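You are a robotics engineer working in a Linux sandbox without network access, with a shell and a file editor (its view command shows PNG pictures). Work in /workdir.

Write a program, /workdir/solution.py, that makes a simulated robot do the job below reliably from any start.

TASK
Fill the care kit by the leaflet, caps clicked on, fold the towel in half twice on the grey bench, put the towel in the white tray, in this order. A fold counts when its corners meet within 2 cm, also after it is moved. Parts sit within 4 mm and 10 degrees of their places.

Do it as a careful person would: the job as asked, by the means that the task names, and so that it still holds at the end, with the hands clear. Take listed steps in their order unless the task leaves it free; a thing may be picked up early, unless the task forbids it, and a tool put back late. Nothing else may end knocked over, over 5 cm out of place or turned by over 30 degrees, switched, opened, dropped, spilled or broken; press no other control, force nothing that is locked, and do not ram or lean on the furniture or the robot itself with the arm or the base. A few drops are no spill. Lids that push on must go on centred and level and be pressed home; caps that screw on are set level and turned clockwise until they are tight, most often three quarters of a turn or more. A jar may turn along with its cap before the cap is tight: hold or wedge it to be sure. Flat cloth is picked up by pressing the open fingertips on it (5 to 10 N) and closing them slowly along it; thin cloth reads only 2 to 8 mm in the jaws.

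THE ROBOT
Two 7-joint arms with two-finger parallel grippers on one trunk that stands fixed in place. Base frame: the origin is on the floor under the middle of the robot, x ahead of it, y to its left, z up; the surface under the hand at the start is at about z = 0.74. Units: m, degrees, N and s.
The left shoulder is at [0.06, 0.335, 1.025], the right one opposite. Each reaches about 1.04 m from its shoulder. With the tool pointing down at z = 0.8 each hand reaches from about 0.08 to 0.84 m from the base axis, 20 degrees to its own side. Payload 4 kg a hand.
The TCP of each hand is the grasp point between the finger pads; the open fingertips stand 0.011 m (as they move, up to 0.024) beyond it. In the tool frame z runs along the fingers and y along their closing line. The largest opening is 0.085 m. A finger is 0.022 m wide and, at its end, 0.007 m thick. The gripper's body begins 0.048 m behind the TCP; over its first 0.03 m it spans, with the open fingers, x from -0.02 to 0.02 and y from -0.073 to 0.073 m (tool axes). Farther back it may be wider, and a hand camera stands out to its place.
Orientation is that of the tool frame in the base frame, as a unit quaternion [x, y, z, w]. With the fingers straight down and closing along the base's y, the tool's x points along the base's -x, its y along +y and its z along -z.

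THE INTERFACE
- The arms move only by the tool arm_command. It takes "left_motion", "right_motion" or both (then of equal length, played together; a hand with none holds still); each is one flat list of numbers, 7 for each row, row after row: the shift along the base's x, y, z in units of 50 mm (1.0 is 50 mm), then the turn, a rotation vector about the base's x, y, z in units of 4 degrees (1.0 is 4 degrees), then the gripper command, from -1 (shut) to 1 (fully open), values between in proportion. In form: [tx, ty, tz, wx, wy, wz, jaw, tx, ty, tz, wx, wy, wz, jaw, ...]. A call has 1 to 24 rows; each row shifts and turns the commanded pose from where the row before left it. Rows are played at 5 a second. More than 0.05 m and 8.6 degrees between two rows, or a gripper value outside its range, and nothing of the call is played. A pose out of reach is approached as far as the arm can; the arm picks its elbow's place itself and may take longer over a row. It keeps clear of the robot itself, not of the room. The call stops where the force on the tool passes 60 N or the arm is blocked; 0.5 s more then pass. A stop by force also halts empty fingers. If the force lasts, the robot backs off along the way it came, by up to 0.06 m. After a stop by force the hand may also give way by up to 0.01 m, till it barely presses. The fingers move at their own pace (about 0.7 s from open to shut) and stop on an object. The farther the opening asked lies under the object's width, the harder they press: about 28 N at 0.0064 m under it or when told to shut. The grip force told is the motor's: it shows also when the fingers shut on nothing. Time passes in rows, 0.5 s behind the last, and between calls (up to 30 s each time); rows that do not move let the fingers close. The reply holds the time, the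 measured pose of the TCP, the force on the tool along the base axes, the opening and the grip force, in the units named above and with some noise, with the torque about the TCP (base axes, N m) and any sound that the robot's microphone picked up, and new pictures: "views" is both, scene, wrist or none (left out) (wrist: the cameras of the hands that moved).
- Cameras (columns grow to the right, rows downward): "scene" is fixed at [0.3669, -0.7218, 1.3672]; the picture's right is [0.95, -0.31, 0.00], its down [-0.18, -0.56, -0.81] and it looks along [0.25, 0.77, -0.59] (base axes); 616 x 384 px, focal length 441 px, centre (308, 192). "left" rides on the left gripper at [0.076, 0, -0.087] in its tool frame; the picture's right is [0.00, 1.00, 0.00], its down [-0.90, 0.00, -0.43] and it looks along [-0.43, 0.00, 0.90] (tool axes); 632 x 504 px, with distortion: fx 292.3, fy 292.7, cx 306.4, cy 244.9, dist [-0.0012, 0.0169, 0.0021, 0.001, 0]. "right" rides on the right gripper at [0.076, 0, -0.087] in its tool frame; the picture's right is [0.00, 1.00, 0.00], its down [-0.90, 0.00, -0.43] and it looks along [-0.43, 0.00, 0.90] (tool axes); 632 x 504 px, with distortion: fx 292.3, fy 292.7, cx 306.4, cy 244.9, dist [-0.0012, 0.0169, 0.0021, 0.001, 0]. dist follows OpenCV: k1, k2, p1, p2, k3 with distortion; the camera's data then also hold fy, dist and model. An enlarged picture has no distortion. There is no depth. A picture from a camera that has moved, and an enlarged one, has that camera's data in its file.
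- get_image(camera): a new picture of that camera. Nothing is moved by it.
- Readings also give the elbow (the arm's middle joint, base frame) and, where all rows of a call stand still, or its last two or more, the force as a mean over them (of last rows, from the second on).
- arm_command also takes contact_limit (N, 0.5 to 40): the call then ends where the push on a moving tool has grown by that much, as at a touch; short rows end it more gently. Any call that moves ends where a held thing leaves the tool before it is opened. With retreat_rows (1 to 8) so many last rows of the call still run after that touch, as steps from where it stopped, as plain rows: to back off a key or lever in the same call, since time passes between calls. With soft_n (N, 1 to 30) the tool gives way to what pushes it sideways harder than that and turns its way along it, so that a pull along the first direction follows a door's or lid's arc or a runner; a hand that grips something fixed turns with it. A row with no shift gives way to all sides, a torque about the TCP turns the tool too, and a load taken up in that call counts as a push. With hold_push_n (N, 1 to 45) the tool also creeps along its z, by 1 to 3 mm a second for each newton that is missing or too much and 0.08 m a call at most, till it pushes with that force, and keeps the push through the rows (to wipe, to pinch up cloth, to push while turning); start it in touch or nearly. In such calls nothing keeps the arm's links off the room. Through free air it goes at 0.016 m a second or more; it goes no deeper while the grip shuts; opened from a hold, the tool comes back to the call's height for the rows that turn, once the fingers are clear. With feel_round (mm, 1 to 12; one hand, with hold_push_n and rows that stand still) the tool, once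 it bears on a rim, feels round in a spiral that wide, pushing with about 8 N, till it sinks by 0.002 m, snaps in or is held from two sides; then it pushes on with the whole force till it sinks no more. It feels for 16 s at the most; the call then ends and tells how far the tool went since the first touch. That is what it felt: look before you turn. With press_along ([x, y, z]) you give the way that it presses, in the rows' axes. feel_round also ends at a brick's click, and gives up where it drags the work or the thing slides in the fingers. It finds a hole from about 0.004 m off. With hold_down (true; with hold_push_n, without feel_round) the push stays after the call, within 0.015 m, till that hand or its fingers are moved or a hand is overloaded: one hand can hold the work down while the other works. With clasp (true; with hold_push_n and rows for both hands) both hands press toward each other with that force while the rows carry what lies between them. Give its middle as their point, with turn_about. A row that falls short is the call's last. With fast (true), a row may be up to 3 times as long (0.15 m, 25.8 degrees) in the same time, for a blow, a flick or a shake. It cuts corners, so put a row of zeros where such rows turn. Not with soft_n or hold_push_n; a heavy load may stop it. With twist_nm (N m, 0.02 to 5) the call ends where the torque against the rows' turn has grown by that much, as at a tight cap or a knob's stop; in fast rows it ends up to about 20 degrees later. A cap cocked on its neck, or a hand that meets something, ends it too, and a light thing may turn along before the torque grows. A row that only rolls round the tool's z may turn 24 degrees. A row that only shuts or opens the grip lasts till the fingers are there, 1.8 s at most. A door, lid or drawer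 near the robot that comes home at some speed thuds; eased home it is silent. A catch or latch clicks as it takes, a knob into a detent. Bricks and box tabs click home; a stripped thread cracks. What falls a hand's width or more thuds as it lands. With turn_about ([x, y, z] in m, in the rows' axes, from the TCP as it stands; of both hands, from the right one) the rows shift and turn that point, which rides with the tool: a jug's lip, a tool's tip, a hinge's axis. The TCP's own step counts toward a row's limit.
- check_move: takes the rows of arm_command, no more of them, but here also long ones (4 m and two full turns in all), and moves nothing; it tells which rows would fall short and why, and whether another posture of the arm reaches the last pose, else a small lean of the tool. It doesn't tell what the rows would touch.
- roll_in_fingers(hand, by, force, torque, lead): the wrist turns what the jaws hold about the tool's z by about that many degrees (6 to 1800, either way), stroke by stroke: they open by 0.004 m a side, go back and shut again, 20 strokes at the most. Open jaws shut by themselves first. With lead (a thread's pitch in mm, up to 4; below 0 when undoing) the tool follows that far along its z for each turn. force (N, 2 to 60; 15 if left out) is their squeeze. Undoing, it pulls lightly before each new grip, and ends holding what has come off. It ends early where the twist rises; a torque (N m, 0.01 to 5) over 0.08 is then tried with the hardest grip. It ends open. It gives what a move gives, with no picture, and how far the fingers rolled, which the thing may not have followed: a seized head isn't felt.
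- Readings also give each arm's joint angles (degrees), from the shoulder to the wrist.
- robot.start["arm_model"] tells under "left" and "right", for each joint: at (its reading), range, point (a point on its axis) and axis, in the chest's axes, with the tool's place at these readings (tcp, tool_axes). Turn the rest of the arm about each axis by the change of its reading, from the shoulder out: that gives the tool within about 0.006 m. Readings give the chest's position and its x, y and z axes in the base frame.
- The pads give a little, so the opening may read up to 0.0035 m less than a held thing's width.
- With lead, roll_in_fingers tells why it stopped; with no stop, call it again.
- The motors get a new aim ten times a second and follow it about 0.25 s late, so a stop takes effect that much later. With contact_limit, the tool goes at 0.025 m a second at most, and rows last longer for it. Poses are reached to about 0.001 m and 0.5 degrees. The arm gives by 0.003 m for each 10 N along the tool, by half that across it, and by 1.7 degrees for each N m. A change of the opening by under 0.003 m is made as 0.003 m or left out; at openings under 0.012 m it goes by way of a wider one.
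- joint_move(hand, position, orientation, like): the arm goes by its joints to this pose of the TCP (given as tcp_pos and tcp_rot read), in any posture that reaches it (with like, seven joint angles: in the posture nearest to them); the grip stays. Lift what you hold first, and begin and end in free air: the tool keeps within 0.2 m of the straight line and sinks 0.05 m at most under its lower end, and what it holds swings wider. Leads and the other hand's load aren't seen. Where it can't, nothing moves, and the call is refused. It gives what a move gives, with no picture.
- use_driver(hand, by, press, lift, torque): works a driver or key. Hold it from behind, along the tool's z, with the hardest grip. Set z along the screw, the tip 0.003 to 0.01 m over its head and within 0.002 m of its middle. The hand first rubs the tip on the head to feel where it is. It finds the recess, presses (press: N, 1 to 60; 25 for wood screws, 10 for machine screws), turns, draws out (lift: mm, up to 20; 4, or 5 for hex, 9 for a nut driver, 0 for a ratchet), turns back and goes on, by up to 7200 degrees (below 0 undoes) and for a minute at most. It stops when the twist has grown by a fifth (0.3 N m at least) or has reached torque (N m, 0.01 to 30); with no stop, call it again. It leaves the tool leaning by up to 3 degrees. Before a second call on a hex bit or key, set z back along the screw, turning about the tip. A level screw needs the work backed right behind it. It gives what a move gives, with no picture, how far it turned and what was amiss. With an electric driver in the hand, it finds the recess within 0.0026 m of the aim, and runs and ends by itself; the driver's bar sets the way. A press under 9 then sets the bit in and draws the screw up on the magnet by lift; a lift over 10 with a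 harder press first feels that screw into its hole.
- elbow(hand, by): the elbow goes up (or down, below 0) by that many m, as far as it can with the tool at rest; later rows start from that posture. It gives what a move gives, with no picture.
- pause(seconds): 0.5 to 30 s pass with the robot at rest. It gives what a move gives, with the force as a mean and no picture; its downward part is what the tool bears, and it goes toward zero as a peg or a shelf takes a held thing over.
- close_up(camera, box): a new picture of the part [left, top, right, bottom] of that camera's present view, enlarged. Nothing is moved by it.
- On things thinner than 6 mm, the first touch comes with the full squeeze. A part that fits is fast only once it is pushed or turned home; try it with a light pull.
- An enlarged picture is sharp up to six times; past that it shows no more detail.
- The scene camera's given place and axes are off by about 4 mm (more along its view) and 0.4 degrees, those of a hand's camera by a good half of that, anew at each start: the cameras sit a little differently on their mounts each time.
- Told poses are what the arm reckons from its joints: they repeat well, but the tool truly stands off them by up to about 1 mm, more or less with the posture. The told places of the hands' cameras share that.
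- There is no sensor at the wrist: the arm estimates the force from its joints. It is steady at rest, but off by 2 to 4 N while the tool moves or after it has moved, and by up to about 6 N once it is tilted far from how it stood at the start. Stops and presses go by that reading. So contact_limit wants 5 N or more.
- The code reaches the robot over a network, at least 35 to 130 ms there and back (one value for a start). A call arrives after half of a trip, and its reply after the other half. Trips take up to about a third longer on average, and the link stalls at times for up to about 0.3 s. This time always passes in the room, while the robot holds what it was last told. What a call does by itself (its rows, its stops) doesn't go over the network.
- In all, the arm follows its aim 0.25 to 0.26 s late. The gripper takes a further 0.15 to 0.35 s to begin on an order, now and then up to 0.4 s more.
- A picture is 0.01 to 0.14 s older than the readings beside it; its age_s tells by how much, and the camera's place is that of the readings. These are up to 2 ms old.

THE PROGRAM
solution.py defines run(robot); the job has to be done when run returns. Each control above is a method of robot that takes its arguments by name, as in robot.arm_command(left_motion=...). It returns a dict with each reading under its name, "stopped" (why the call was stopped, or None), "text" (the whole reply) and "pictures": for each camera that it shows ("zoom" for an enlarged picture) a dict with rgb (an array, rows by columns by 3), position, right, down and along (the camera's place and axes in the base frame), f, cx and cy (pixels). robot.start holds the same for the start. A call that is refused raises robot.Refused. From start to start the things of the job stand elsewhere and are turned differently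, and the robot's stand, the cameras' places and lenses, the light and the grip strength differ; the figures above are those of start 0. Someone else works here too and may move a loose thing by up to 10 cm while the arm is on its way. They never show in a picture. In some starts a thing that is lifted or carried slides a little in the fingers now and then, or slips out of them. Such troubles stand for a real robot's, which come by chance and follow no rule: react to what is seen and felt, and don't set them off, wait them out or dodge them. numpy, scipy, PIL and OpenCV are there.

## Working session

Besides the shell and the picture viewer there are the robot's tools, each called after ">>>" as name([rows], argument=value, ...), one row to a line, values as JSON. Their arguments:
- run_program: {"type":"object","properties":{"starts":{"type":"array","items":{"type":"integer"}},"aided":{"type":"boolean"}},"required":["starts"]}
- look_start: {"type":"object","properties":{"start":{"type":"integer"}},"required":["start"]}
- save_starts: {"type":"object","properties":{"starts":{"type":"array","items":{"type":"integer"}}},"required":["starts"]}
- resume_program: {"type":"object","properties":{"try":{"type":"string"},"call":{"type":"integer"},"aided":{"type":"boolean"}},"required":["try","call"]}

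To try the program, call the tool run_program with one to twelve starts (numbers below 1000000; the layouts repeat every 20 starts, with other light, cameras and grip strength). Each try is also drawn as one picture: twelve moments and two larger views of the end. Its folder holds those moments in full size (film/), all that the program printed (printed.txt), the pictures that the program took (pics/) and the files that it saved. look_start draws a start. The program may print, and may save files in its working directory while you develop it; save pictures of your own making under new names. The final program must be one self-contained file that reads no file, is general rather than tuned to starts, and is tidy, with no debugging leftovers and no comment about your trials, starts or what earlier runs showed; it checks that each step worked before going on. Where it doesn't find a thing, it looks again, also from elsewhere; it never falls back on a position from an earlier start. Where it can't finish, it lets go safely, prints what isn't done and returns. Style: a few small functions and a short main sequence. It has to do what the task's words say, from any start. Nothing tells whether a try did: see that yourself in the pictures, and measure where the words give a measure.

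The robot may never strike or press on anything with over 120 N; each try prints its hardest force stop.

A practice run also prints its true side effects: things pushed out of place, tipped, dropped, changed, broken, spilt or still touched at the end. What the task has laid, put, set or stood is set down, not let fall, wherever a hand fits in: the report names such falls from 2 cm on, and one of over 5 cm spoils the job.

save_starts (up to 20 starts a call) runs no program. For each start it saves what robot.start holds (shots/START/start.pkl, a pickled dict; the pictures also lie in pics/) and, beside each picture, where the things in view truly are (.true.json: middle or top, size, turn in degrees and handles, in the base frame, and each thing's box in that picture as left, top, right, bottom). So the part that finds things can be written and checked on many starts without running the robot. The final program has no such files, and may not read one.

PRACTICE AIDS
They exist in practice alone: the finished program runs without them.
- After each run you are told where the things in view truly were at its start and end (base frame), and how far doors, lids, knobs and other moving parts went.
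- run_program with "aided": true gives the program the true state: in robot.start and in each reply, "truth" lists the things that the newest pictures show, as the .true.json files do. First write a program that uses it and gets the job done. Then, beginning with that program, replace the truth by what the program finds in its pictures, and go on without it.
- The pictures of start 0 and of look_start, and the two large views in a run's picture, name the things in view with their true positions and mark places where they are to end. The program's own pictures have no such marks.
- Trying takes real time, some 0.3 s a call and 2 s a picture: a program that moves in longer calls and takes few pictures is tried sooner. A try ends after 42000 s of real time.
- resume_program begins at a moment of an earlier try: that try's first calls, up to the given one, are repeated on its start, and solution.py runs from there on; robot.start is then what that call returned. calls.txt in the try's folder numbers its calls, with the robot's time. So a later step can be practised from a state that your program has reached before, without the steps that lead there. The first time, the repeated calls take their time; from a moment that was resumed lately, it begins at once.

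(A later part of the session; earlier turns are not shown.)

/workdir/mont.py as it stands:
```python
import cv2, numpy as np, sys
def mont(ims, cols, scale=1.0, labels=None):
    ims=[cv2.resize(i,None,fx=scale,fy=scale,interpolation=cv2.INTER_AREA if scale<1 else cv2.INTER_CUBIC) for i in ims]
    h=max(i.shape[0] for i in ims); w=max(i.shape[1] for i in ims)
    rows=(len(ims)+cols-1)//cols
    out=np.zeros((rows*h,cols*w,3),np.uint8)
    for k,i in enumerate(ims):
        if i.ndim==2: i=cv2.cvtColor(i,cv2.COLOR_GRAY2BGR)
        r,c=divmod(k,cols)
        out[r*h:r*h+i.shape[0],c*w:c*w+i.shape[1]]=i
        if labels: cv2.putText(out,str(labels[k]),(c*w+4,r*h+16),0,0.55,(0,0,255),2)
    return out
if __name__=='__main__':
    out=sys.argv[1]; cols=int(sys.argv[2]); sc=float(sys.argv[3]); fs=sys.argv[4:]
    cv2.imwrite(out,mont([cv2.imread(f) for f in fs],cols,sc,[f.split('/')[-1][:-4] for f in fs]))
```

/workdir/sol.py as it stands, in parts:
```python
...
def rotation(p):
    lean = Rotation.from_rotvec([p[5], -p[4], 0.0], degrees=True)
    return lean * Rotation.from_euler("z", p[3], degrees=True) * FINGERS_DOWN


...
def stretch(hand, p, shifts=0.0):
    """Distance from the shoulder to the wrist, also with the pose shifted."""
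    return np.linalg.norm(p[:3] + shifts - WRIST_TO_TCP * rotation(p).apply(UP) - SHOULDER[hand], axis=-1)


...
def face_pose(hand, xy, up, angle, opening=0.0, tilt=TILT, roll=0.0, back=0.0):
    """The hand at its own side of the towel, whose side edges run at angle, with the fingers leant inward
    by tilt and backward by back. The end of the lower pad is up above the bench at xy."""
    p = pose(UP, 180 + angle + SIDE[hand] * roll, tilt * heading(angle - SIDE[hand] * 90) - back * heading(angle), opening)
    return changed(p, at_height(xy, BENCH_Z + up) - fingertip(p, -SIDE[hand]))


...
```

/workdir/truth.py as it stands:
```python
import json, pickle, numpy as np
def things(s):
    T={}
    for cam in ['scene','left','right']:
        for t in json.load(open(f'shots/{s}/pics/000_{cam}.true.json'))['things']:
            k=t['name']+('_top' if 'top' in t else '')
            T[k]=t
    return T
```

View /workdir/viz/a.png

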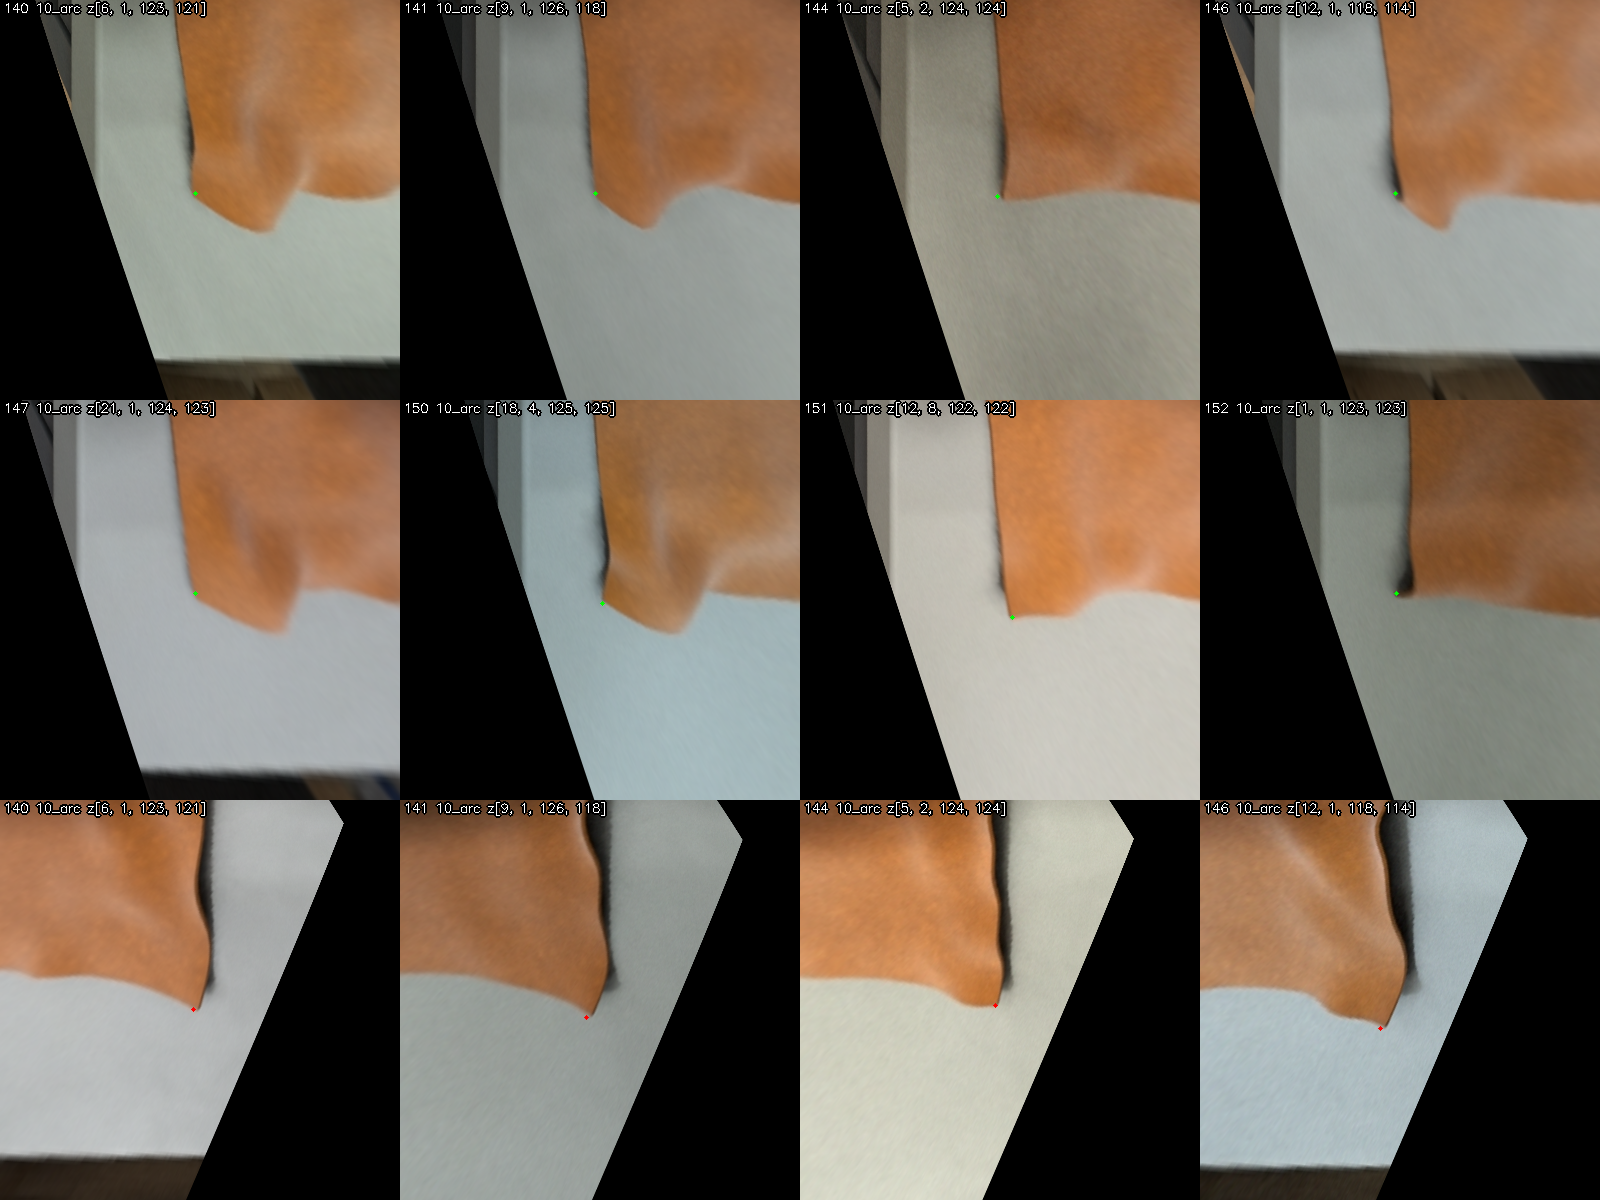

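```bash
cd /workdir; cat kin.py; cat j3.py; python3 j3.py 050 140 147 150 2>&1 | grep -i "under\|==" | cut -c1-170; cat smoke_towel.py; cat dev.py
```

```text
import numpy as np, pickle
from scipy.spatial.transform import Rotation as Rot
class Arm:
    def __init__(s,start,h):
        m=start['arm_model'][h]; C=np.array(start['chest axes']).T; c=np.array(start['chest position'])
        s.at=np.radians(m['at']); s.lim=np.radians(m['range'])
        s.pt=np.array(m['point'])@C.T+c; s.ax=np.array(m['axis'])@C.T; s.ax/=np.linalg.norm(s.ax,axis=1)[:,None]
        s.tcp=C@np.array(m['tcp'])+c; s.R=Rot.from_matrix(C@np.array(m['tool_axes']).T).as_matrix()
    def fk(s,q):
        R=np.eye(3); t=np.zeros(3); P=[];A=[]
        Rs=Rot.from_rotvec(s.ax*(q-s.at)[:,None]).as_matrix()
        for i in range(7):
            P.append(R@s.pt[i]+t); A.append(R@s.ax[i])
            t=t+R@(s.pt[i]-Rs[i]@s.pt[i]); R=R@Rs[i]
        return R@s.tcp+t,R@s.R,np.array(P),np.array(A)
    def ik(s,p,rot,q0,it=60):
        q=np.array(q0,float)
        for _ in range(it):
            x,R,P,A=s.fk(q)
            e=np.r_[p-x,0.3*Rot.from_matrix(rot.as_matrix()@R.T).as_rotvec()]
            if np.linalg.norm(e)<1e-4: break
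            J=np.r_[np.cross(A,x-P).T,0.3*A.T]
            dq=J.T@np.linalg.solve(J@J.T+1e-3*np.eye(6),e)
            q=np.clip(q+dq*min(1,0.3/np.abs(dq).max()),s.lim[:,0],s.lim[:,1])
        return q,np.linalg.norm(e)
"""joints at the notes: j3.py RUN start..."""
import sys,json,re,numpy as np
for s in sys.argv[2:]:
    d=f'runs/{sys.argv[1]}_start{s}'; J=[json.loads(l) for l in open(d+'/joints.jsonl')]; print('==',s)
    for l in open(d+'/log.txt'):
        m=re.match(r'(\w+).*?\s+t([\d.]+) real',l)
        if l.startswith(('untwist','   now','!!','SPOILT','ways')): print('   ',l.strip()[:150])
        if not m or m[1] not in('look','flank','gripped','lifted','drawn','landed','FOLD1','over','FOLD2','offered','overtray','laid'): continue
        t=float(m[2]); out=[]
        for h in('left','right'):
            j=[r[h]['j'] for r in J if r['t']<=t+0.1 and h in r]
            out.append(' '.join(f'{v:4.0f}' for v in j[-1]) if j else '')
        print(f'{m[1]:8s}',' | '.join(out))
== 140
== 147
== 150
import sys; sys.path.insert(0,'/workdir'); import os, importlib, builtins
import numpy as np, fake, sol, dev
os.environ['SMOKE']='1'; ex=importlib.import_module(sys.argv[1])
from sol import *
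from truth import things
play=Arms.play; worst=[]
def body(q):
    w=q[6]/2; pts=[]
    for z,x,y in((finger_length(q[6]),0.011,w+0.007),(0.0,0.011,w+0.009),(-0.02,0.014,w+0.02),(-0.035,0.018,w+0.03),(-0.05,0.02,max(w+0.03,0.05)),(-0.075,0.02,0.065),(-0.1,0.038,0.06)):
        pts+=[(a*x,b*y,z) for a in(-1,0,1) for b in(-1,1)]+([(a*x,0,z) for a in(-1,1)] if z<-0.04 else [(a*x,b*w,z) for a in(-1,1) for b in(-1,1)])
    for z in np.arange(-0.12,-0.36,-0.03): pts+=[(0.046*np.cos(a),0.046*np.sin(a),z) for a in np.arange(0,6.28,0.6)]
    pts+=[(x,y,z) for x in(0.06,0.095) for y in(-0.025,0,0.025) for z in(-0.08,-0.12)]
    return q[:3]+rotation(q).apply(pts)
gaps={}; lows={}
def p(self,paths,**o):
    for k in range(len(next(iter(paths.values())))):
        a,b=[body(paths[h][k] if h in paths else self.pose[h]) for h in HANDS]
        d=np.linalg.norm(a[:,None]-b,axis=-1).min()
        if d<0.04 and not o.get('contact_limit'): gaps[TAG[0]]=min(gaps.get(TAG[0],1),round(float(d),3))
        bx,by=dev.BENCH[dev.start_no()%20]
        for h,c in(('l',a),('r',b)):
            c=c[(c[:,0]>bx-0.396)&(c[:,1]<by+0.6425)]
            if len(c) and c[:,2].min()<0.742: lows[TAG[0]+h]=min(lows.get(TAG[0]+h,1),round(float(c[:,2].min())-0.74,3))
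    if o.get('contact_limit')==5: paths={h:v[:1] for h,v in paths.items()}
    for h,v in paths.items():
        for q in v:
            L=stretch(h,q)
            if stretch(h,q,-UPPER_ARM*UP)<0.33 and np.linalg.norm(q[4:6])>40: worst.append((TAG[0]+'^',h,round(float(stretch(h,q,-UPPER_ARM*UP)),3)))
            if L<0.255 or L>0.722: worst.append((TAG[0],h,round(float(L),3)))
    return play(self,paths,**o)
Arms.play=p; TAG=['']
sol.lowest_point=lambda p,w,place,r:project(p,place)
def rect(lo,hi):
    lo,hi=np.array(lo),np.array(hi); plan=Plan((lo+hi)/2,0.3,0.001,0.74); return outline(plan,((plan.points[...,:2]>lo)&(plan.points[...,:2]<hi)).all(axis=-1).astype(float))
def shape(self,picture,centre,half):
    import inspect
    fn=[f.function for f in inspect.stack()[1:5]]; x=self.spot[0]-0.136; y=self.spot[1]
    if 'locate' in fn:
        self.k=getattr(self,'k',0)+1
        return rect(self.spot-[0.1,0.12],self.spot+[0.1,0.12]) if self.k==1 else rect((x,y-0.148),(x+0.28,y+0.148))
    if 'take_over_edge' in fn:
        x0=max(0.31,self.front+0.05,x)
        return rect((x0,self.left-0.27),(x0+0.15,self.left+0.027))
    if 'pick_folded' in fn: return rect((x,self.left-0.265),(x+0.148,self.left-0.117))
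    if 'second_fold' in fn: return rect((x,y-0.148),(x+0.148,y+0.148)) if ('look' in fn or 'find' in fn) else rect((x,self.left-0.265),(x+0.148,self.left-0.117))
    return rect((x,y-0.148),(x+0.28,y+0.148))
Towel.shape=shape
for k in THICKNESS: THICKNESS[k]=(0,1)
real_note=Towel.note
def nt(self,tag,value=None):
    TAG[0]=tag
    if os.getcwd().endswith('start0'): real_note(self,tag,value)
Towel.note=nt
def bench(self):
    bx,by=dev.BENCH[dev.start_no()%20]; self.front,self.left=bx-0.396,by+0.6425
    self.spot=np.array([np.clip(0.36,self.front+0.035,self.front+0.085)+TOWEL_SIDE/2,self.left-0.17])
Towel.survey_bench=bench
def fill(self): self.tray=TRAY
Kit.fill=fill; Kit.follow_tray=lambda s,p:True
for n in map(int,sys.argv[2:]):
    os.chdir('/workdir'); T=things(n); tr=T['white tray']
    for yaw in (tr['yaw'],tr['yaw']+180):
        f=np.r_[tr['centre'][:2],yaw]
        if to_frame(f,T['blue mist cap']['centre'])[1]<0: TRAY=f
    os.makedirs(f'/tmp/fake_start{n}',exist_ok=True); os.chdir(f'/tmp/fake_start{n}')
    f=fake.Fake(n); dev.LOG=open('log.txt','w'); worst.clear(); gaps.clear(); lows.clear()
    ex.run(f)
    w={}
    for tag,h,L in worst: w.setdefault((tag,h),[]).append(L)
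    builtins.print(n,f.n,round(f.r['t']),{k:(min(v),max(v)) for k,v in w.items()},'GAPS',gaps,'LOW',lows,TAG)
import time, json, glob, os, sys, numpy as np, cv2
T0=time.time()
LOG=open('log.txt','a') if 'runs/' in os.getcwd() else sys.stdout
def log(*a):
    print(*a,file=LOG,flush=True)
def truth(r,name,key='centre'):
    for x in r.get('truth') or []:
        if x['name']==name and key in x: return x
def note(self,tag):
    r=self.arms.reply; t=truth(r,'towel')
    log(f"{tag:10s} t{r['t']:.1f} real{time.time()-T0:.0f} stop={str(r['stopped'])[:40]}",*[f"|{h[0]} {np.round(r[h+'_tcp_pos'],3).tolist()} F{r[h+'_force']} w{r[h+'_gripper_width']*1000:.1f}" for h in('left','right')])
    if t: log('     ',(np.array(t['own_corners'])*1000-[0,0,740]).round().astype(int).tolist(),t['lies_open'],t['top_z'])
def loadpic(f):
    d=json.load(open(f[:-4]+'.json')); d={k:(np.array(v) if isinstance(v,list) else v) for k,v in d.items()}
    d['rgb']=cv2.imread(f)[:,:,::-1].copy(); return d
def start_no():
    return int(os.getcwd().split('start')[-1])
BENCH={0:(.748,-.236),1:(.648,-.286),2:(.698,-.336),3:(.748,-.336),4:(.698,-.286),5:(.598,-.336),6:(.748,-.186),7:(.798,-.386),8:(.598,-.336),9:(.748,-.236),10:(.598,-.386),11:(.598,-.386),12:(.598,-.336),13:(.698,-.336),14:(.698,-.286),15:(.648,-.336),16:(.748,-.336),17:(.748,-.236),18:(.648,-.186),19:(.648,-.286)}
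def install(sol):
    sol.print=log
    if hasattr(sol,'Towel'): sol.Towel.note=note
    if hasattr(sol,'Kit'): sol.Kit.note=kitnote
    play=sol.Arms.play
    def p(self,paths,**o):
        why=play(self,paths,**o)
        if why and 'as was asked' not in why:
            log('!!',why,{h:np.round(v[-1],3).tolist() for h,v in paths.items()}); (lambda *a: None)('!!',[l for l in self.reply['text'].split('\n') if not any(k in l for k in('chest','torque','elbow:','grip','tcp_rot'))])
        return why
    sol.Arms.play=p
def watch(robot,arms):
    """log every call with a sound, and things that moved while not held (aided only)"""
    TR={t['name']:t for t in robot.start.get('truth') or [] if 'centre' in t}; HELD={}
    cmd=robot.arm_command; JL=open('joints.jsonl','a')
    def arm_command(**k):
        r=cmd(**k)
        JL.write(json.dumps({'t':r['t'],'stop':r['stopped'],'opt':{a:b for a,b in k.items() if 'motion' not in a},'rows':max(len(v) for a,v in k.items() if 'motion' in a)//7,**{h:{'p':r[h+'_tcp_pos'],'q':r[h+'_tcp_rot'],'j':r[h+'_joint angles'],'e':r[h+'_elbow'],'f':r[h+'_force'],'w':r[h+'_gripper_width']} for h in('left','right') if h+'_motion' in k},'text':r['text'].split('\n')[:2]})+'\n'); JL.flush()
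        snd=[l for l in r['text'].split('\n') if 'heard' in l]
        if snd: log('   ',snd,r['t'])
        for t in r.get('truth') or []:
            if 'centre' not in t or t['name']=='towel': continue
            old=TR.get(t['name']); TR[t['name']]=t; n=t['name']
            rel=np.subtract(t['centre'],r['right_tcp_pos'])
            if np.linalg.norm(rel[:2])<0.012 and r['right_grip_force']>8: TR[n]=None
            elif old and np.linalg.norm(np.subtract(old['centre'],t['centre']))>0.003: log('  MOVED',n,old['centre'],t['centre'],old['yaw'],t['yaw'],t['tilt'],'t',r['t'],'tcp',r['right_tcp_pos'])
        return r
    robot.arm_command=arm_command

def kitnote(self,part,shift):
    import kd,sol
    r=self.arms.reply; a=truth(r,kd.NAMES[part.name])
    if not a: return
    if part.onto: b=np.array(truth(r,kd.NAMES[part.onto])['centre'][:2])
    else: return log('  true tilt',a['tilt'])
    R=sol.rotation(self.arms.pose['right']).inv()
    log('  aimerr',(R.apply(sol.at_height(shift[:2]-(b-a['centre'][:2]),0.))*1000).round(1)[:2].tolist(),a['tilt'])

PICS={}
def count_pics(robot):
    """keep the newest truth, so that pictures can be paired with it"""
    for name in('arm_command','get_image','close_up'):
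        def wrap(f):
            def g(**k):
                r=f(**k)
                if r.get('pictures'): PICS.update(r['pictures']); PICS['truth']=truth(r,'towel') or PICS.get('truth')
                return r
            return g
        setattr(robot,name,wrap(getattr(robot,name)))
def snap(arms,tag,hand,corner,out):
    import pickle
    n=len(glob.glob('snap_*.pkl'))
    pickle.dump(dict(tag=tag,hand=hand,corner=corner,out=out,wide=PICS[hand],zoom=PICS['zoom'],truth=truth(arms.reply,'towel')),open(f'snap_{n:02d}.pkl','wb'))
```

```bash
cd /workdir; cat > t22.py <<'E'
import json,re,pickle,numpy as np,kin,dev,glob
from sol import *
for s in (140,147,150,152):
    d=f'runs/050_start{s}'; J=[json.loads(l) for l in open(d+'/joints.jsonl')]
    st=pickle.load(open(f'shots/{s%20}/start.pkl','rb')); A=kin.Arm(st,'left')
    if s==140: print(np.degrees(A.lim).round())
    t=[float(m[1]) for l in open(d+'/log.txt') if (m:=re.match(r'under.*?\s+t([\d.]+) real',l))][1]
    r=[r['left'] for r in J if r['t']<=t+0.1 and 'left' in r][-1]; print(s,r['p'],r['j'],r['e'])
    q=np.radians(r['j']); bx,by=dev.BENCH[s%20]; left=by+0.6425
    for x in (r['p'][0],):
      for tilt in (72,80,90,100,110,120,130):
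        p=face_pose('left',np.array([x,left+0.004]),-0.035,0.0,0.06,tilt)
        q,e=A.ik(p[:3],rotation(p),q); P=A.fk(q)[2]
        print('   ',tilt,np.degrees(q).round().tolist(),round(e,4),round(stretch('left',p),3),'elbow',P[3].round(2),'wrist',P[5].round(2))
E
python3 t22.py; python3 - <<'E'
import json,glob
for s in (0,5,10,18):
    f=sorted(glob.glob(f'/workdir/shots/{s}/**/*scene*.true.json',recursive=True))[0]
    d=json.load(open(f)); d=d if isinstance(d,list) else d.get('things',d)
    print(s,[(t['name'],t.get('centre') or t.get('top'),t.get('size')) for t in d if t['name'] not in('towel',) and max(t.get('size',[0]))>0.15])
E
```

```text
[[-175.  175.]
 [-126.  126.]
 [-175.  175.]
 [   2.  145.]
 [-175.  175.]
 [-117.  117.]
 [-175.  175.]]
140 [0.4662, 0.4184, 0.7764] [-74.3, 98.9, -72.8, 76.2, 20.5, 80.0, 16.4] [0.163, 0.7338, 0.9661]
    72 [-73.0, 102.0, -71.0, 73.0, 22.0, 81.0, 20.0] 0.0001 0.587 elbow [0.17 0.73 0.94] wrist [0.47 0.71 0.83]
    80 [-72.0, 107.0, -72.0, 66.0, 19.0, 88.0, 23.0] 0.0 0.612 elbow [0.17 0.72 0.91] wrist [0.47 0.73 0.79]
    90 [-70.0, 113.0, -74.0, 56.0, 15.0, 97.0, 26.0] 0.0 0.642 elbow [0.18 0.7  0.87] wrist [0.47 0.74 0.73]
    100 [-67.0, 119.0, -75.0, 46.0, 11.0, 106.0, 28.0] 0.0 0.671 elbow [0.2  0.68 0.83] wrist [0.47 0.74 0.68]
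    110 [-62.0, 124.0, -78.0, 35.0, 5.0, 116.0, 29.0] 0.0 0.696 elbow [0.22 0.64 0.79] wrist [0.47 0.73 0.62]
    120 [-54.0, 126.0, -77.0, 21.0, -5.0, 117.0, 30.0] 0.0887 0.718 elbow [0.25 0.61 0.78] wrist [0.48 0.73 0.59]
    130 [-46.0, 126.0, -91.0, 7.0, -8.0, 117.0, 24.0] 0.1864 0.737 elbow [0.29 0.59 0.78] wrist [0.5  0.74 0.61]
147 [0.5609, 0.2681, 0.7766] [-54.3, 93.2, -63.7, 77.8, 4.6, 60.9, 21.1] [0.2981, 0.677, 1.0069]
    72 [-53.0, 97.0, -62.0, 74.0, 6.0, 62.0, 23.0] 0.0 0.583 elbow [0.3  0.67 0.98] wrist [0.56 0.56 0.83]
    80 [-54.0, 103.0, -64.0, 68.0, 4.0, 69.0, 27.0] 0.0 0.604 elbow [0.3  0.67 0.94] wrist [0.56 0.58 0.79]
    90 [-53.0, 110.0, -67.0, 60.0, 1.0, 78.0, 30.0] 0.0 0.632 elbow [0.29 0.65 0.88] wrist [0.56 0.59 0.73]
    100 [-50.0, 117.0, -69.0, 51.0, -3.0, 88.0, 33.0] 0.0001 0.661 elbow [0.29 0.63 0.84] wrist [0.56 0.59 0.68]
    110 [-45.0, 123.0, -73.0, 39.0, -7.0, 99.0, 35.0] 0.0 0.689 elbow [0.3  0.59 0.8 ] wrist [0.56 0.58 0.62]
    120 [-37.0, 126.0, -67.0, 25.0, -23.0, 113.0, 37.0] 0.0111 0.716 elbow [0.33 0.54 0.78] wrist [0.57 0.57 0.58]
    130 [-26.0, 126.0, -75.0, 8.0, -31.0, 117.0, 32.0] 0.1004 0.74 elbow [0.36 0.49 0.78] wrist [0.61 0.56 0.6 ]
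150 [0.3596, 0.2654, 0.7794] [-79.1, 95.8, -62.7, 113.4, 21.7, 47.7, 14.0] [0.1302, 0.7431, 0.9879]
    72 [-79.0, 100.0, -60.0, 110.0, 24.0, 49.0, 17.0] 0.0001 0.422 elbow [0.13 0.74 0.96] wrist [0.36 0.56 0.83]
    80 [-81.0, 106.0, -60.0, 104.0, 22.0, 56.0, 22.0] 0.0001 0.452 elbow [0.11 0.73 0.91] wrist [0.36 0.58 0.79]
    90 [-83.0, 114.0, -60.0, 96.0, 19.0, 66.0, 26.0] 0.0 0.489 elbow [0.1  0.71 0.86] wrist [0.36 0.59 0.73]
    100 [-83.0, 121.0, -60.0, 88.0, 15.0, 75.0, 31.0] 0.0 0.525 elbow [0.09 0.69 0.81] wrist [0.36 0.59 0.68]
    110 [-81.0, 126.0, -58.0, 80.0, 9.0, 84.0, 37.0] 0.0001 0.56 elbow [0.11 0.67 0.78] wrist [0.36 0.58 0.62]
    120 [-73.0, 126.0, -48.0, 72.0, -6.0, 94.0, 50.0] 0.0002 0.592 elbow [0.15 0.66 0.78] wrist [0.36 0.56 0.57]
    130 [-61.0, 126.0, -36.0, 64.0, -23.0, 107.0, 63.0] 0.0015 0.622 elbow [0.22 0.63 0.78] wrist [0.36 0.53 0.52]
152 [0.3614, 0.3188, 0.7772] [-60.8, 71.8, -24.3, 107.4, -28.0, 61.5, 67.9] [0.2499, 0.681, 1.1588]
    72 [-60.0, 77.0, -23.0, 104.0, -27.0, 60.0, 69.0] 0.0001 0.453 elbow [0.26 0.69 1.12] wrist [0.36 0.61 0.84]
    80 [-61.0, 83.0, -23.0, 98.0, -26.0, 68.0, 70.0] 0.0001 0.482 elbow [0.25 0.7  1.08] wrist [0.36 0.63 0.79]
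    90 [-62.0, 91.0, -23.0, 91.0, -25.0, 78.0, 70.0] 0.0 0.517 elbow [0.25 0.71 1.02] wrist [0.36 0.64 0.73]
    100 [-63.0, 99.0, -24.0, 83.0, -25.0, 88.0, 69.0] 0.0 0.552 elbow [0.24 0.7  0.96] wrist [0.36 0.64 0.68]
    110 [-62.0, 107.0, -25.0, 74.0, -26.0, 98.0, 68.0] 0.0 0.584 elbow [0.24 0.69 0.9 ] wrist [0.36 0.63 0.62]
    120 [-61.0, 115.0, -27.0, 66.0, -27.0, 107.0, 67.0] 0.0 0.614 elbow [0.24 0.67 0.85] wrist [0.36 0.61 0.57]
    130 [-59.0, 123.0, -29.0, 58.0, -29.0, 117.0, 65.0] 0.0 0.641 elbow [0.24 0.64 0.8 ] wrist [0.36 0.58 0.52]
0 [('white tray', [0.571, -0.221, 0.751], [0.2, 0.31, 0.022]), ('grey bench', [0.748, -0.236, 0.74], [1.285, 0.792]), ('white tray', [0.585, -0.168, 0.744], [0.192, 0.192]), ('care kit leaflet', [0.873, -0.117, 0.873], [0.42, 0.193, 0.265])]
5 [('white tray', [0.418, -0.404, 0.751], [0.2, 0.31, 0.022]), ('grey bench', [0.598, -0.336, 0.74], [1.285, 0.792]), ('white tray', [0.473, -0.411, 0.744], [0.192, 0.192]), ('care kit leaflet', [0.724, -0.221, 0.873], [0.42, 0.193, 0.265])]
10 [('white tray', [0.36, -0.478, 0.751], [0.2, 0.31, 0.022]), ('grey bench', [0.598, -0.386, 0.74], [1.285, 0.792]), ('white tray', [0.376, -0.531, 0.744], [0.192, 0.192]), ('care kit leaflet', [0.721, -0.254, 0.873], [0.42, 0.193, 0.265])]
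18 [('white tray', [0.531, -0.253, 0.751], [0.2, 0.31, 0.022]), ('grey bench', [0.648, -0.186, 0.74], [1.285, 0.792]), ('white tray', [0.523, -0.307, 0.744], [0.192, 0.192]), ('care kit leaflet', [0.773, -0.064, 0.873], [0.42, 0.193, 0.265])]
```

```bash
cd /workdir; python3 mont.py viz/a.png 3 0.8 $(for s in 2 5 10 11 18 7; do ls shots/$s/pics/*scene.png | head -1; done)
```

```text
(no output)
```

View /workdir/viz/a.png

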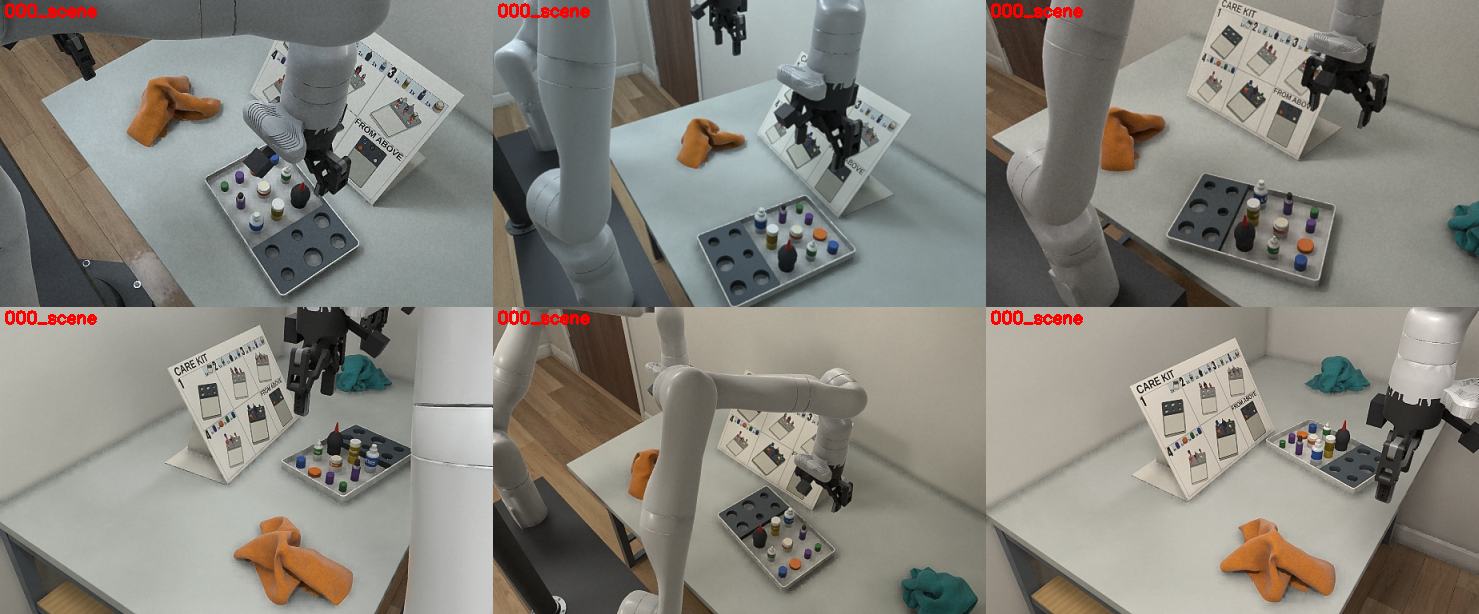

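```bash
cd /workdir; grep -n "STACK_GRIP" old_src11/*.py; sed -n '/^def laying_way/,/^class Towel/p' old_src11/d_fold.py; cat t11.py; grep -n "POCKET\|FLOOR_Z\|HOVER_Z" src/b_kit.py | head; grep -h "^ways\|   way" runs/04[578]_start*/log.txt | cut -c1-200; grep -h -A1 "^both\|^passed\|^offered" runs/045_start4[013]/log.txt runs/048_start1{08,10}/log.txt | cut -c1-220
```

```text
old_src11/c_towel.py:13:STACK_GRIP = (0.051, 0.036)
old_src11/d_fold.py:57:    end = Corner("right", centre - 0.098 * diagonal, angle).point(*STACK_GRIP)
old_src11/d_fold.py:491:        grip = changed(grip, rotation(grip).apply([0.017, 0.0, STACK_GRIP[1] - AHEAD]))
def laying_way(centre, angle):
    """Poses of the right hand, which holds the folded towel by its corners, from over a place till it lies there."""
    diagonal = heading(angle + 45)
    end = Corner("right", centre - 0.098 * diagonal, angle).point(*STACK_GRIP)
    way = [easy_face_pose("right", end + 0.158 * along * diagonal, 0.017 + 0.147 * rise, angle + 45 * turned, 38 + 7 * turned, 90 * turned)
           for along, rise, turned in ((1.0, 1.8, 1.0), (1.0, 1.0, 1.0), (0.7, 0.8, 0.85), (0.4, 0.58, 0.55), (0.15, 0.3, 0.2), (0.0, 0.0, 0.0))]
    return [{"right": p} for p in way]


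class Towel:
import numpy as np, sol, dev
from sol import *
from truth import things
def hand_points(p):
    R=rotation(p); pts=[]
    for z,r in((-0.05,0.04),(-0.09,0.05),(-0.14,0.05),(-0.2,0.05),(-0.26,0.05),(-0.31,0.06)):
        pts+=[(r*np.cos(a),r*np.sin(a),z) for a in np.arange(0,6.28,0.5)]
    pts+=[(0.1,y,z) for y in(-0.045,0.045) for z in(-0.08,-0.12)]+[(x,y,-0.05) for x in(-.02,.02) for y in(-.06,.06)]
    return p[:3]+R.apply(pts)
for s in range(20):
    T=things(s); tr=T['white tray']; bx,by=dev.BENCH[s]
    lf=T.get('care kit leaflet',dict(centre=[bx+0.125,by+0.115],yaw=-90))
    # tray frame: find by the swab tube
    best=None
    for yaw in (tr['yaw'],tr['yaw']+180):
        f=np.r_[tr['centre'][:2],yaw]; q=to_frame(f,T['blue mist cap']['centre'])
        if q[1]<0: tray=f
    centre=from_frame(tray,POCKET); easy=easy_yaw('right',centre)
    out=[]
    for side in (0,90,-90):
        a=easy-157+wrap(tray[2]+side-easy+157)
        way=[g['right'] for g in laying_way(centre,a)]
        L=[stretch('right',p) for p in way]
        pts=np.vstack([hand_points(p) for p in way])
        q=to_frame(np.r_[lf['centre'][:2],lf['yaw']+90],pts)
        gap=(-0.0965+(pts[:,2]-0.74)*0.193/0.265-q[:,0])*0.81
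        gap=np.where((np.abs(q[:,1])<0.23)&(pts[:,2]<1.02),gap,1).min()
        strain=max(abs(l-0.48) for l in L)+max(abs(p[3]-easy) for p in way)/1500
        out.append((round(strain,2),f"a{a:5.0f} L{min(L):.2f}-{max(L):.2f} yaw{min(p[3] for p in way)-easy:4.0f}..{max(p[3] for p in way)-easy:4.0f} gap{gap*1000:5.0f} xmin{pts[:,0].min():.2f}"))
    print(s,centre.round(2),' | '.join(f"{a:.2f} {b}" for a,b in sorted(out)[:2]))
5:FLOOR_Z = BENCH_Z + 0.004
10:HOLE_Z = FLOOR_Z + 0.002
11:POCKET = np.array([0.0, (FOAM_EDGE - INSIDE[1]) / 2])
12:CLEAR_Z = FLOOR_Z + 0.108
13:HOVER_Z = CLEAR_Z + 0.025
77:    foam_z = FLOOR_Z if to_frame(tray, camera)[1] < FOAM_EDGE else RIM_Z
179:    feet[:, 2] = np.select([(np.abs(within) > TRAY_HALF).any(axis=1), within[:, 1] < FOAM_EDGE], [BENCH_Z, FLOOR_Z], RIM_Z)
241:        costs += (np.linalg.norm(corners - end[:2], axis=1) + 0.02) * (heights[-1] - FLOOR_Z) + awkward[cells].sum(axis=0)
278:        poses += [pose(at_height(from_frame(tray, [0.0, y]), HOVER_Z + distance - 0.3), yaw, opening=opening)
378:        self.rise(HOVER_Z)
ways [np.float64(0.33), np.float64(0.25), np.float64(0.37)]
ways [np.float64(0.32), np.float64(0.34), np.float64(0.29)]
ways [np.float64(0.3), np.float64(0.3), np.float64(0.32)]
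ways [np.float64(0.26), np.float64(0.32), np.float64(0.3)]
ways [np.float64(0.44), np.float64(0.24), np.float64(0.4)]
ways [np.float64(0.35), np.float64(0.32), np.float64(0.27)]
ways [np.float64(0.46), np.float64(0.35), np.float64(0.46)]
ways [np.float64(0.33), np.float64(0.25), np.float64(0.37)]
ways [np.float64(0.26), np.float64(0.31), np.float64(0.3)]
ways [np.float64(0.16), np.float64(0.15), np.float64(0.48)]
ways [np.float64(0.17), np.float64(0.14), np.float64(0.28)]
ways [np.float64(0.22), np.float64(0.22), np.float64(0.26)]
   way right hand would fall short: row 3, 4 (row 3: joint 6 at its end (1 is at the shoulder); short by 0.045 m and 6.0 degrees; another posture of the arm reaches the last pose)
offered    t467.6 real2941 stop=None |l [0.468, 0.207, 1.047] F[0.9, -0.9, -0.3] w4.0 |r [0.467, 0.112, 1.108] F[-1.7, -2.1, -0.6] w60.1
      [[455, 187, 322], [475, 169, 317], [462, 178, 329], [461, 178, 327]] 0.12 1.069
both       t471.1 real2993 stop=None |l [0.468, 0.207, 1.046] F[0.4, -1.4, -0.6] w4.0 |r [0.467, 0.161, 1.059] F[-0.6, -0.2, -0.8] w4.4
      [[466, 179, 323], [469, 169, 318], [469, 175, 330], [467, 175, 328]] 0.12 1.07
passed     t476.0 real3062 stop=None |l [0.468, 0.315, 1.125] F[-1.1, 0.5, 0.9] w29.9 |r [0.467, 0.162, 1.058] F[1.8, -1.2, -1.6] w4.4
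      [[466, 179, 323], [469, 169, 318], [469, 176, 330], [467, 176, 328]] 0.12 1.07
--
offered    t468.5 real2809 stop=None |l [0.399, 0.155, 1.046] F[0.6, -1.6, -3.4] w4.5 |r [0.399, 0.063, 1.107] F[0.5, -0.3, -1.5] w60.0
      [[384, 128, 324], [409, 125, 319], [400, 128, 333], [388, 123, 325]] 0.13 1.073
both       t472.2 real2858 stop=None |l [0.4, 0.155, 1.046] F[1.5, -2.9, -4.2] w4.5 |r [0.4, 0.105, 1.061] F[-2.9, -0.4, -0.9] w4.5
      [[399, 119, 315], [401, 124, 321], [401, 128, 331], [398, 119, 325]] 0.13 1.071
passed     t476.3 real2908 stop=None |l [0.4, 0.264, 1.125] F[1.8, -1.3, -2.1] w30.4 |r [0.4, 0.105, 1.06] F[0.3, -1.5, -2.9] w4.5
      [[399, 119, 314], [401, 124, 321], [401, 128, 331], [399, 119, 325]] 0.13 1.071
--
offered    t472.6 real2983 stop=None |l [0.467, 0.105, 1.046] F[1.5, -1.1, 1.8] w4.0 |r [0.468, 0.005, 1.11] F[2.8, -0.6, 1.1] w60.0
      [[458, 70, 330], [477, 71, 318], [461, 69, 330], [460, 71, 330]] 0.12 1.07
both       t476.6 real3039 stop=None |l [0.467, 0.105, 1.046] F[2.0, -0.3, 2.8] w4.0 |r [0.468, 0.054, 1.06] F[0.9, -0.5, 1.0] w4.0
      [[466, 70, 330], [469, 70, 320], [468, 69, 330], [467, 70, 330]] 0.11 1.07
passed     t480.9 real3097 stop=None |l [0.468, 0.214, 1.125] F[0.3, 0.2, 2.0] w30.0 |r [0.468, 0.054, 1.06] F[1.8, -1.0, -0.9] w4.0
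      [[467, 70, 330], [469, 70, 320], [469, 69, 330], [468, 70, 330]] 0.11 1.07
--
offered    t572.4 real3174 stop=None |l [0.399, 0.106, 1.047] F[-0.5, 0.8, 0.2] w4.9 |r [0.4, 0.016, 1.078] F[2.4, -1.0, 0.1] w71.3
      [[397, 95, 331], [398, 78, 307], [401, 94, 326], [400, 95, 318]] 0.11 1.071
both       t576.2 real3216 stop=None |l [0.4, 0.106, 1.047] F[0.1, 1.2, -0.4] w4.9 |r [0.4, 0.065, 1.028] F[0.9, -0.4, 0.1] w4.3
      [[397, 95, 331], [398, 78, 307], [401, 94, 326], [400, 95, 318]] 0.1 1.071
passed     t580.5 real3257 stop=None |l [0.399, 0.222, 1.132] F[-1.6, 1.2, -1.0] w30.1 |r [0.4, 0.065, 1.028] F[1.4, -0.1, 0.1] w4.3
      [[393, 94, 330], [380, 71, 300], [401, 95, 326], [401, 96, 318]] 0.12 1.07
--
offered    t508.4 real2725 stop=None |l [0.401, 0.058, 1.045] F[1.6, -0.7, -0.3] w4.8 |r [0.401, -0.033, 1.079] F[-1.8, -0.4, -1.8] w70.0
      [[387, 9, 297], [402, 46, 319], [400, 48, 322], [383, 18, 301]] 0.11 1.062
both       t512.0 real2756 stop=None |l [0.401, 0.058, 1.045] F[2.9, -0.1, -0.4] w5.1 |r [0.401, 0.017, 1.029] F[-1.3, -0.5, -0.8] w5.4
      [[400, 6, 295], [403, 46, 320], [401, 48, 322], [399, 12, 295]] 0.11 1.062
passed     t515.8 real2784 stop=None |l [0.401, 0.174, 1.131] F[-0.4, -0.9, -0.7] w29.9 |r [0.401, 0.017, 1.029] F[-0.6, 0.3, -0.9] w5.4
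      [[400, 6, 295], [413, 47, 316], [397, 45, 322], [400, 12, 295]] 0.12 1.062
```

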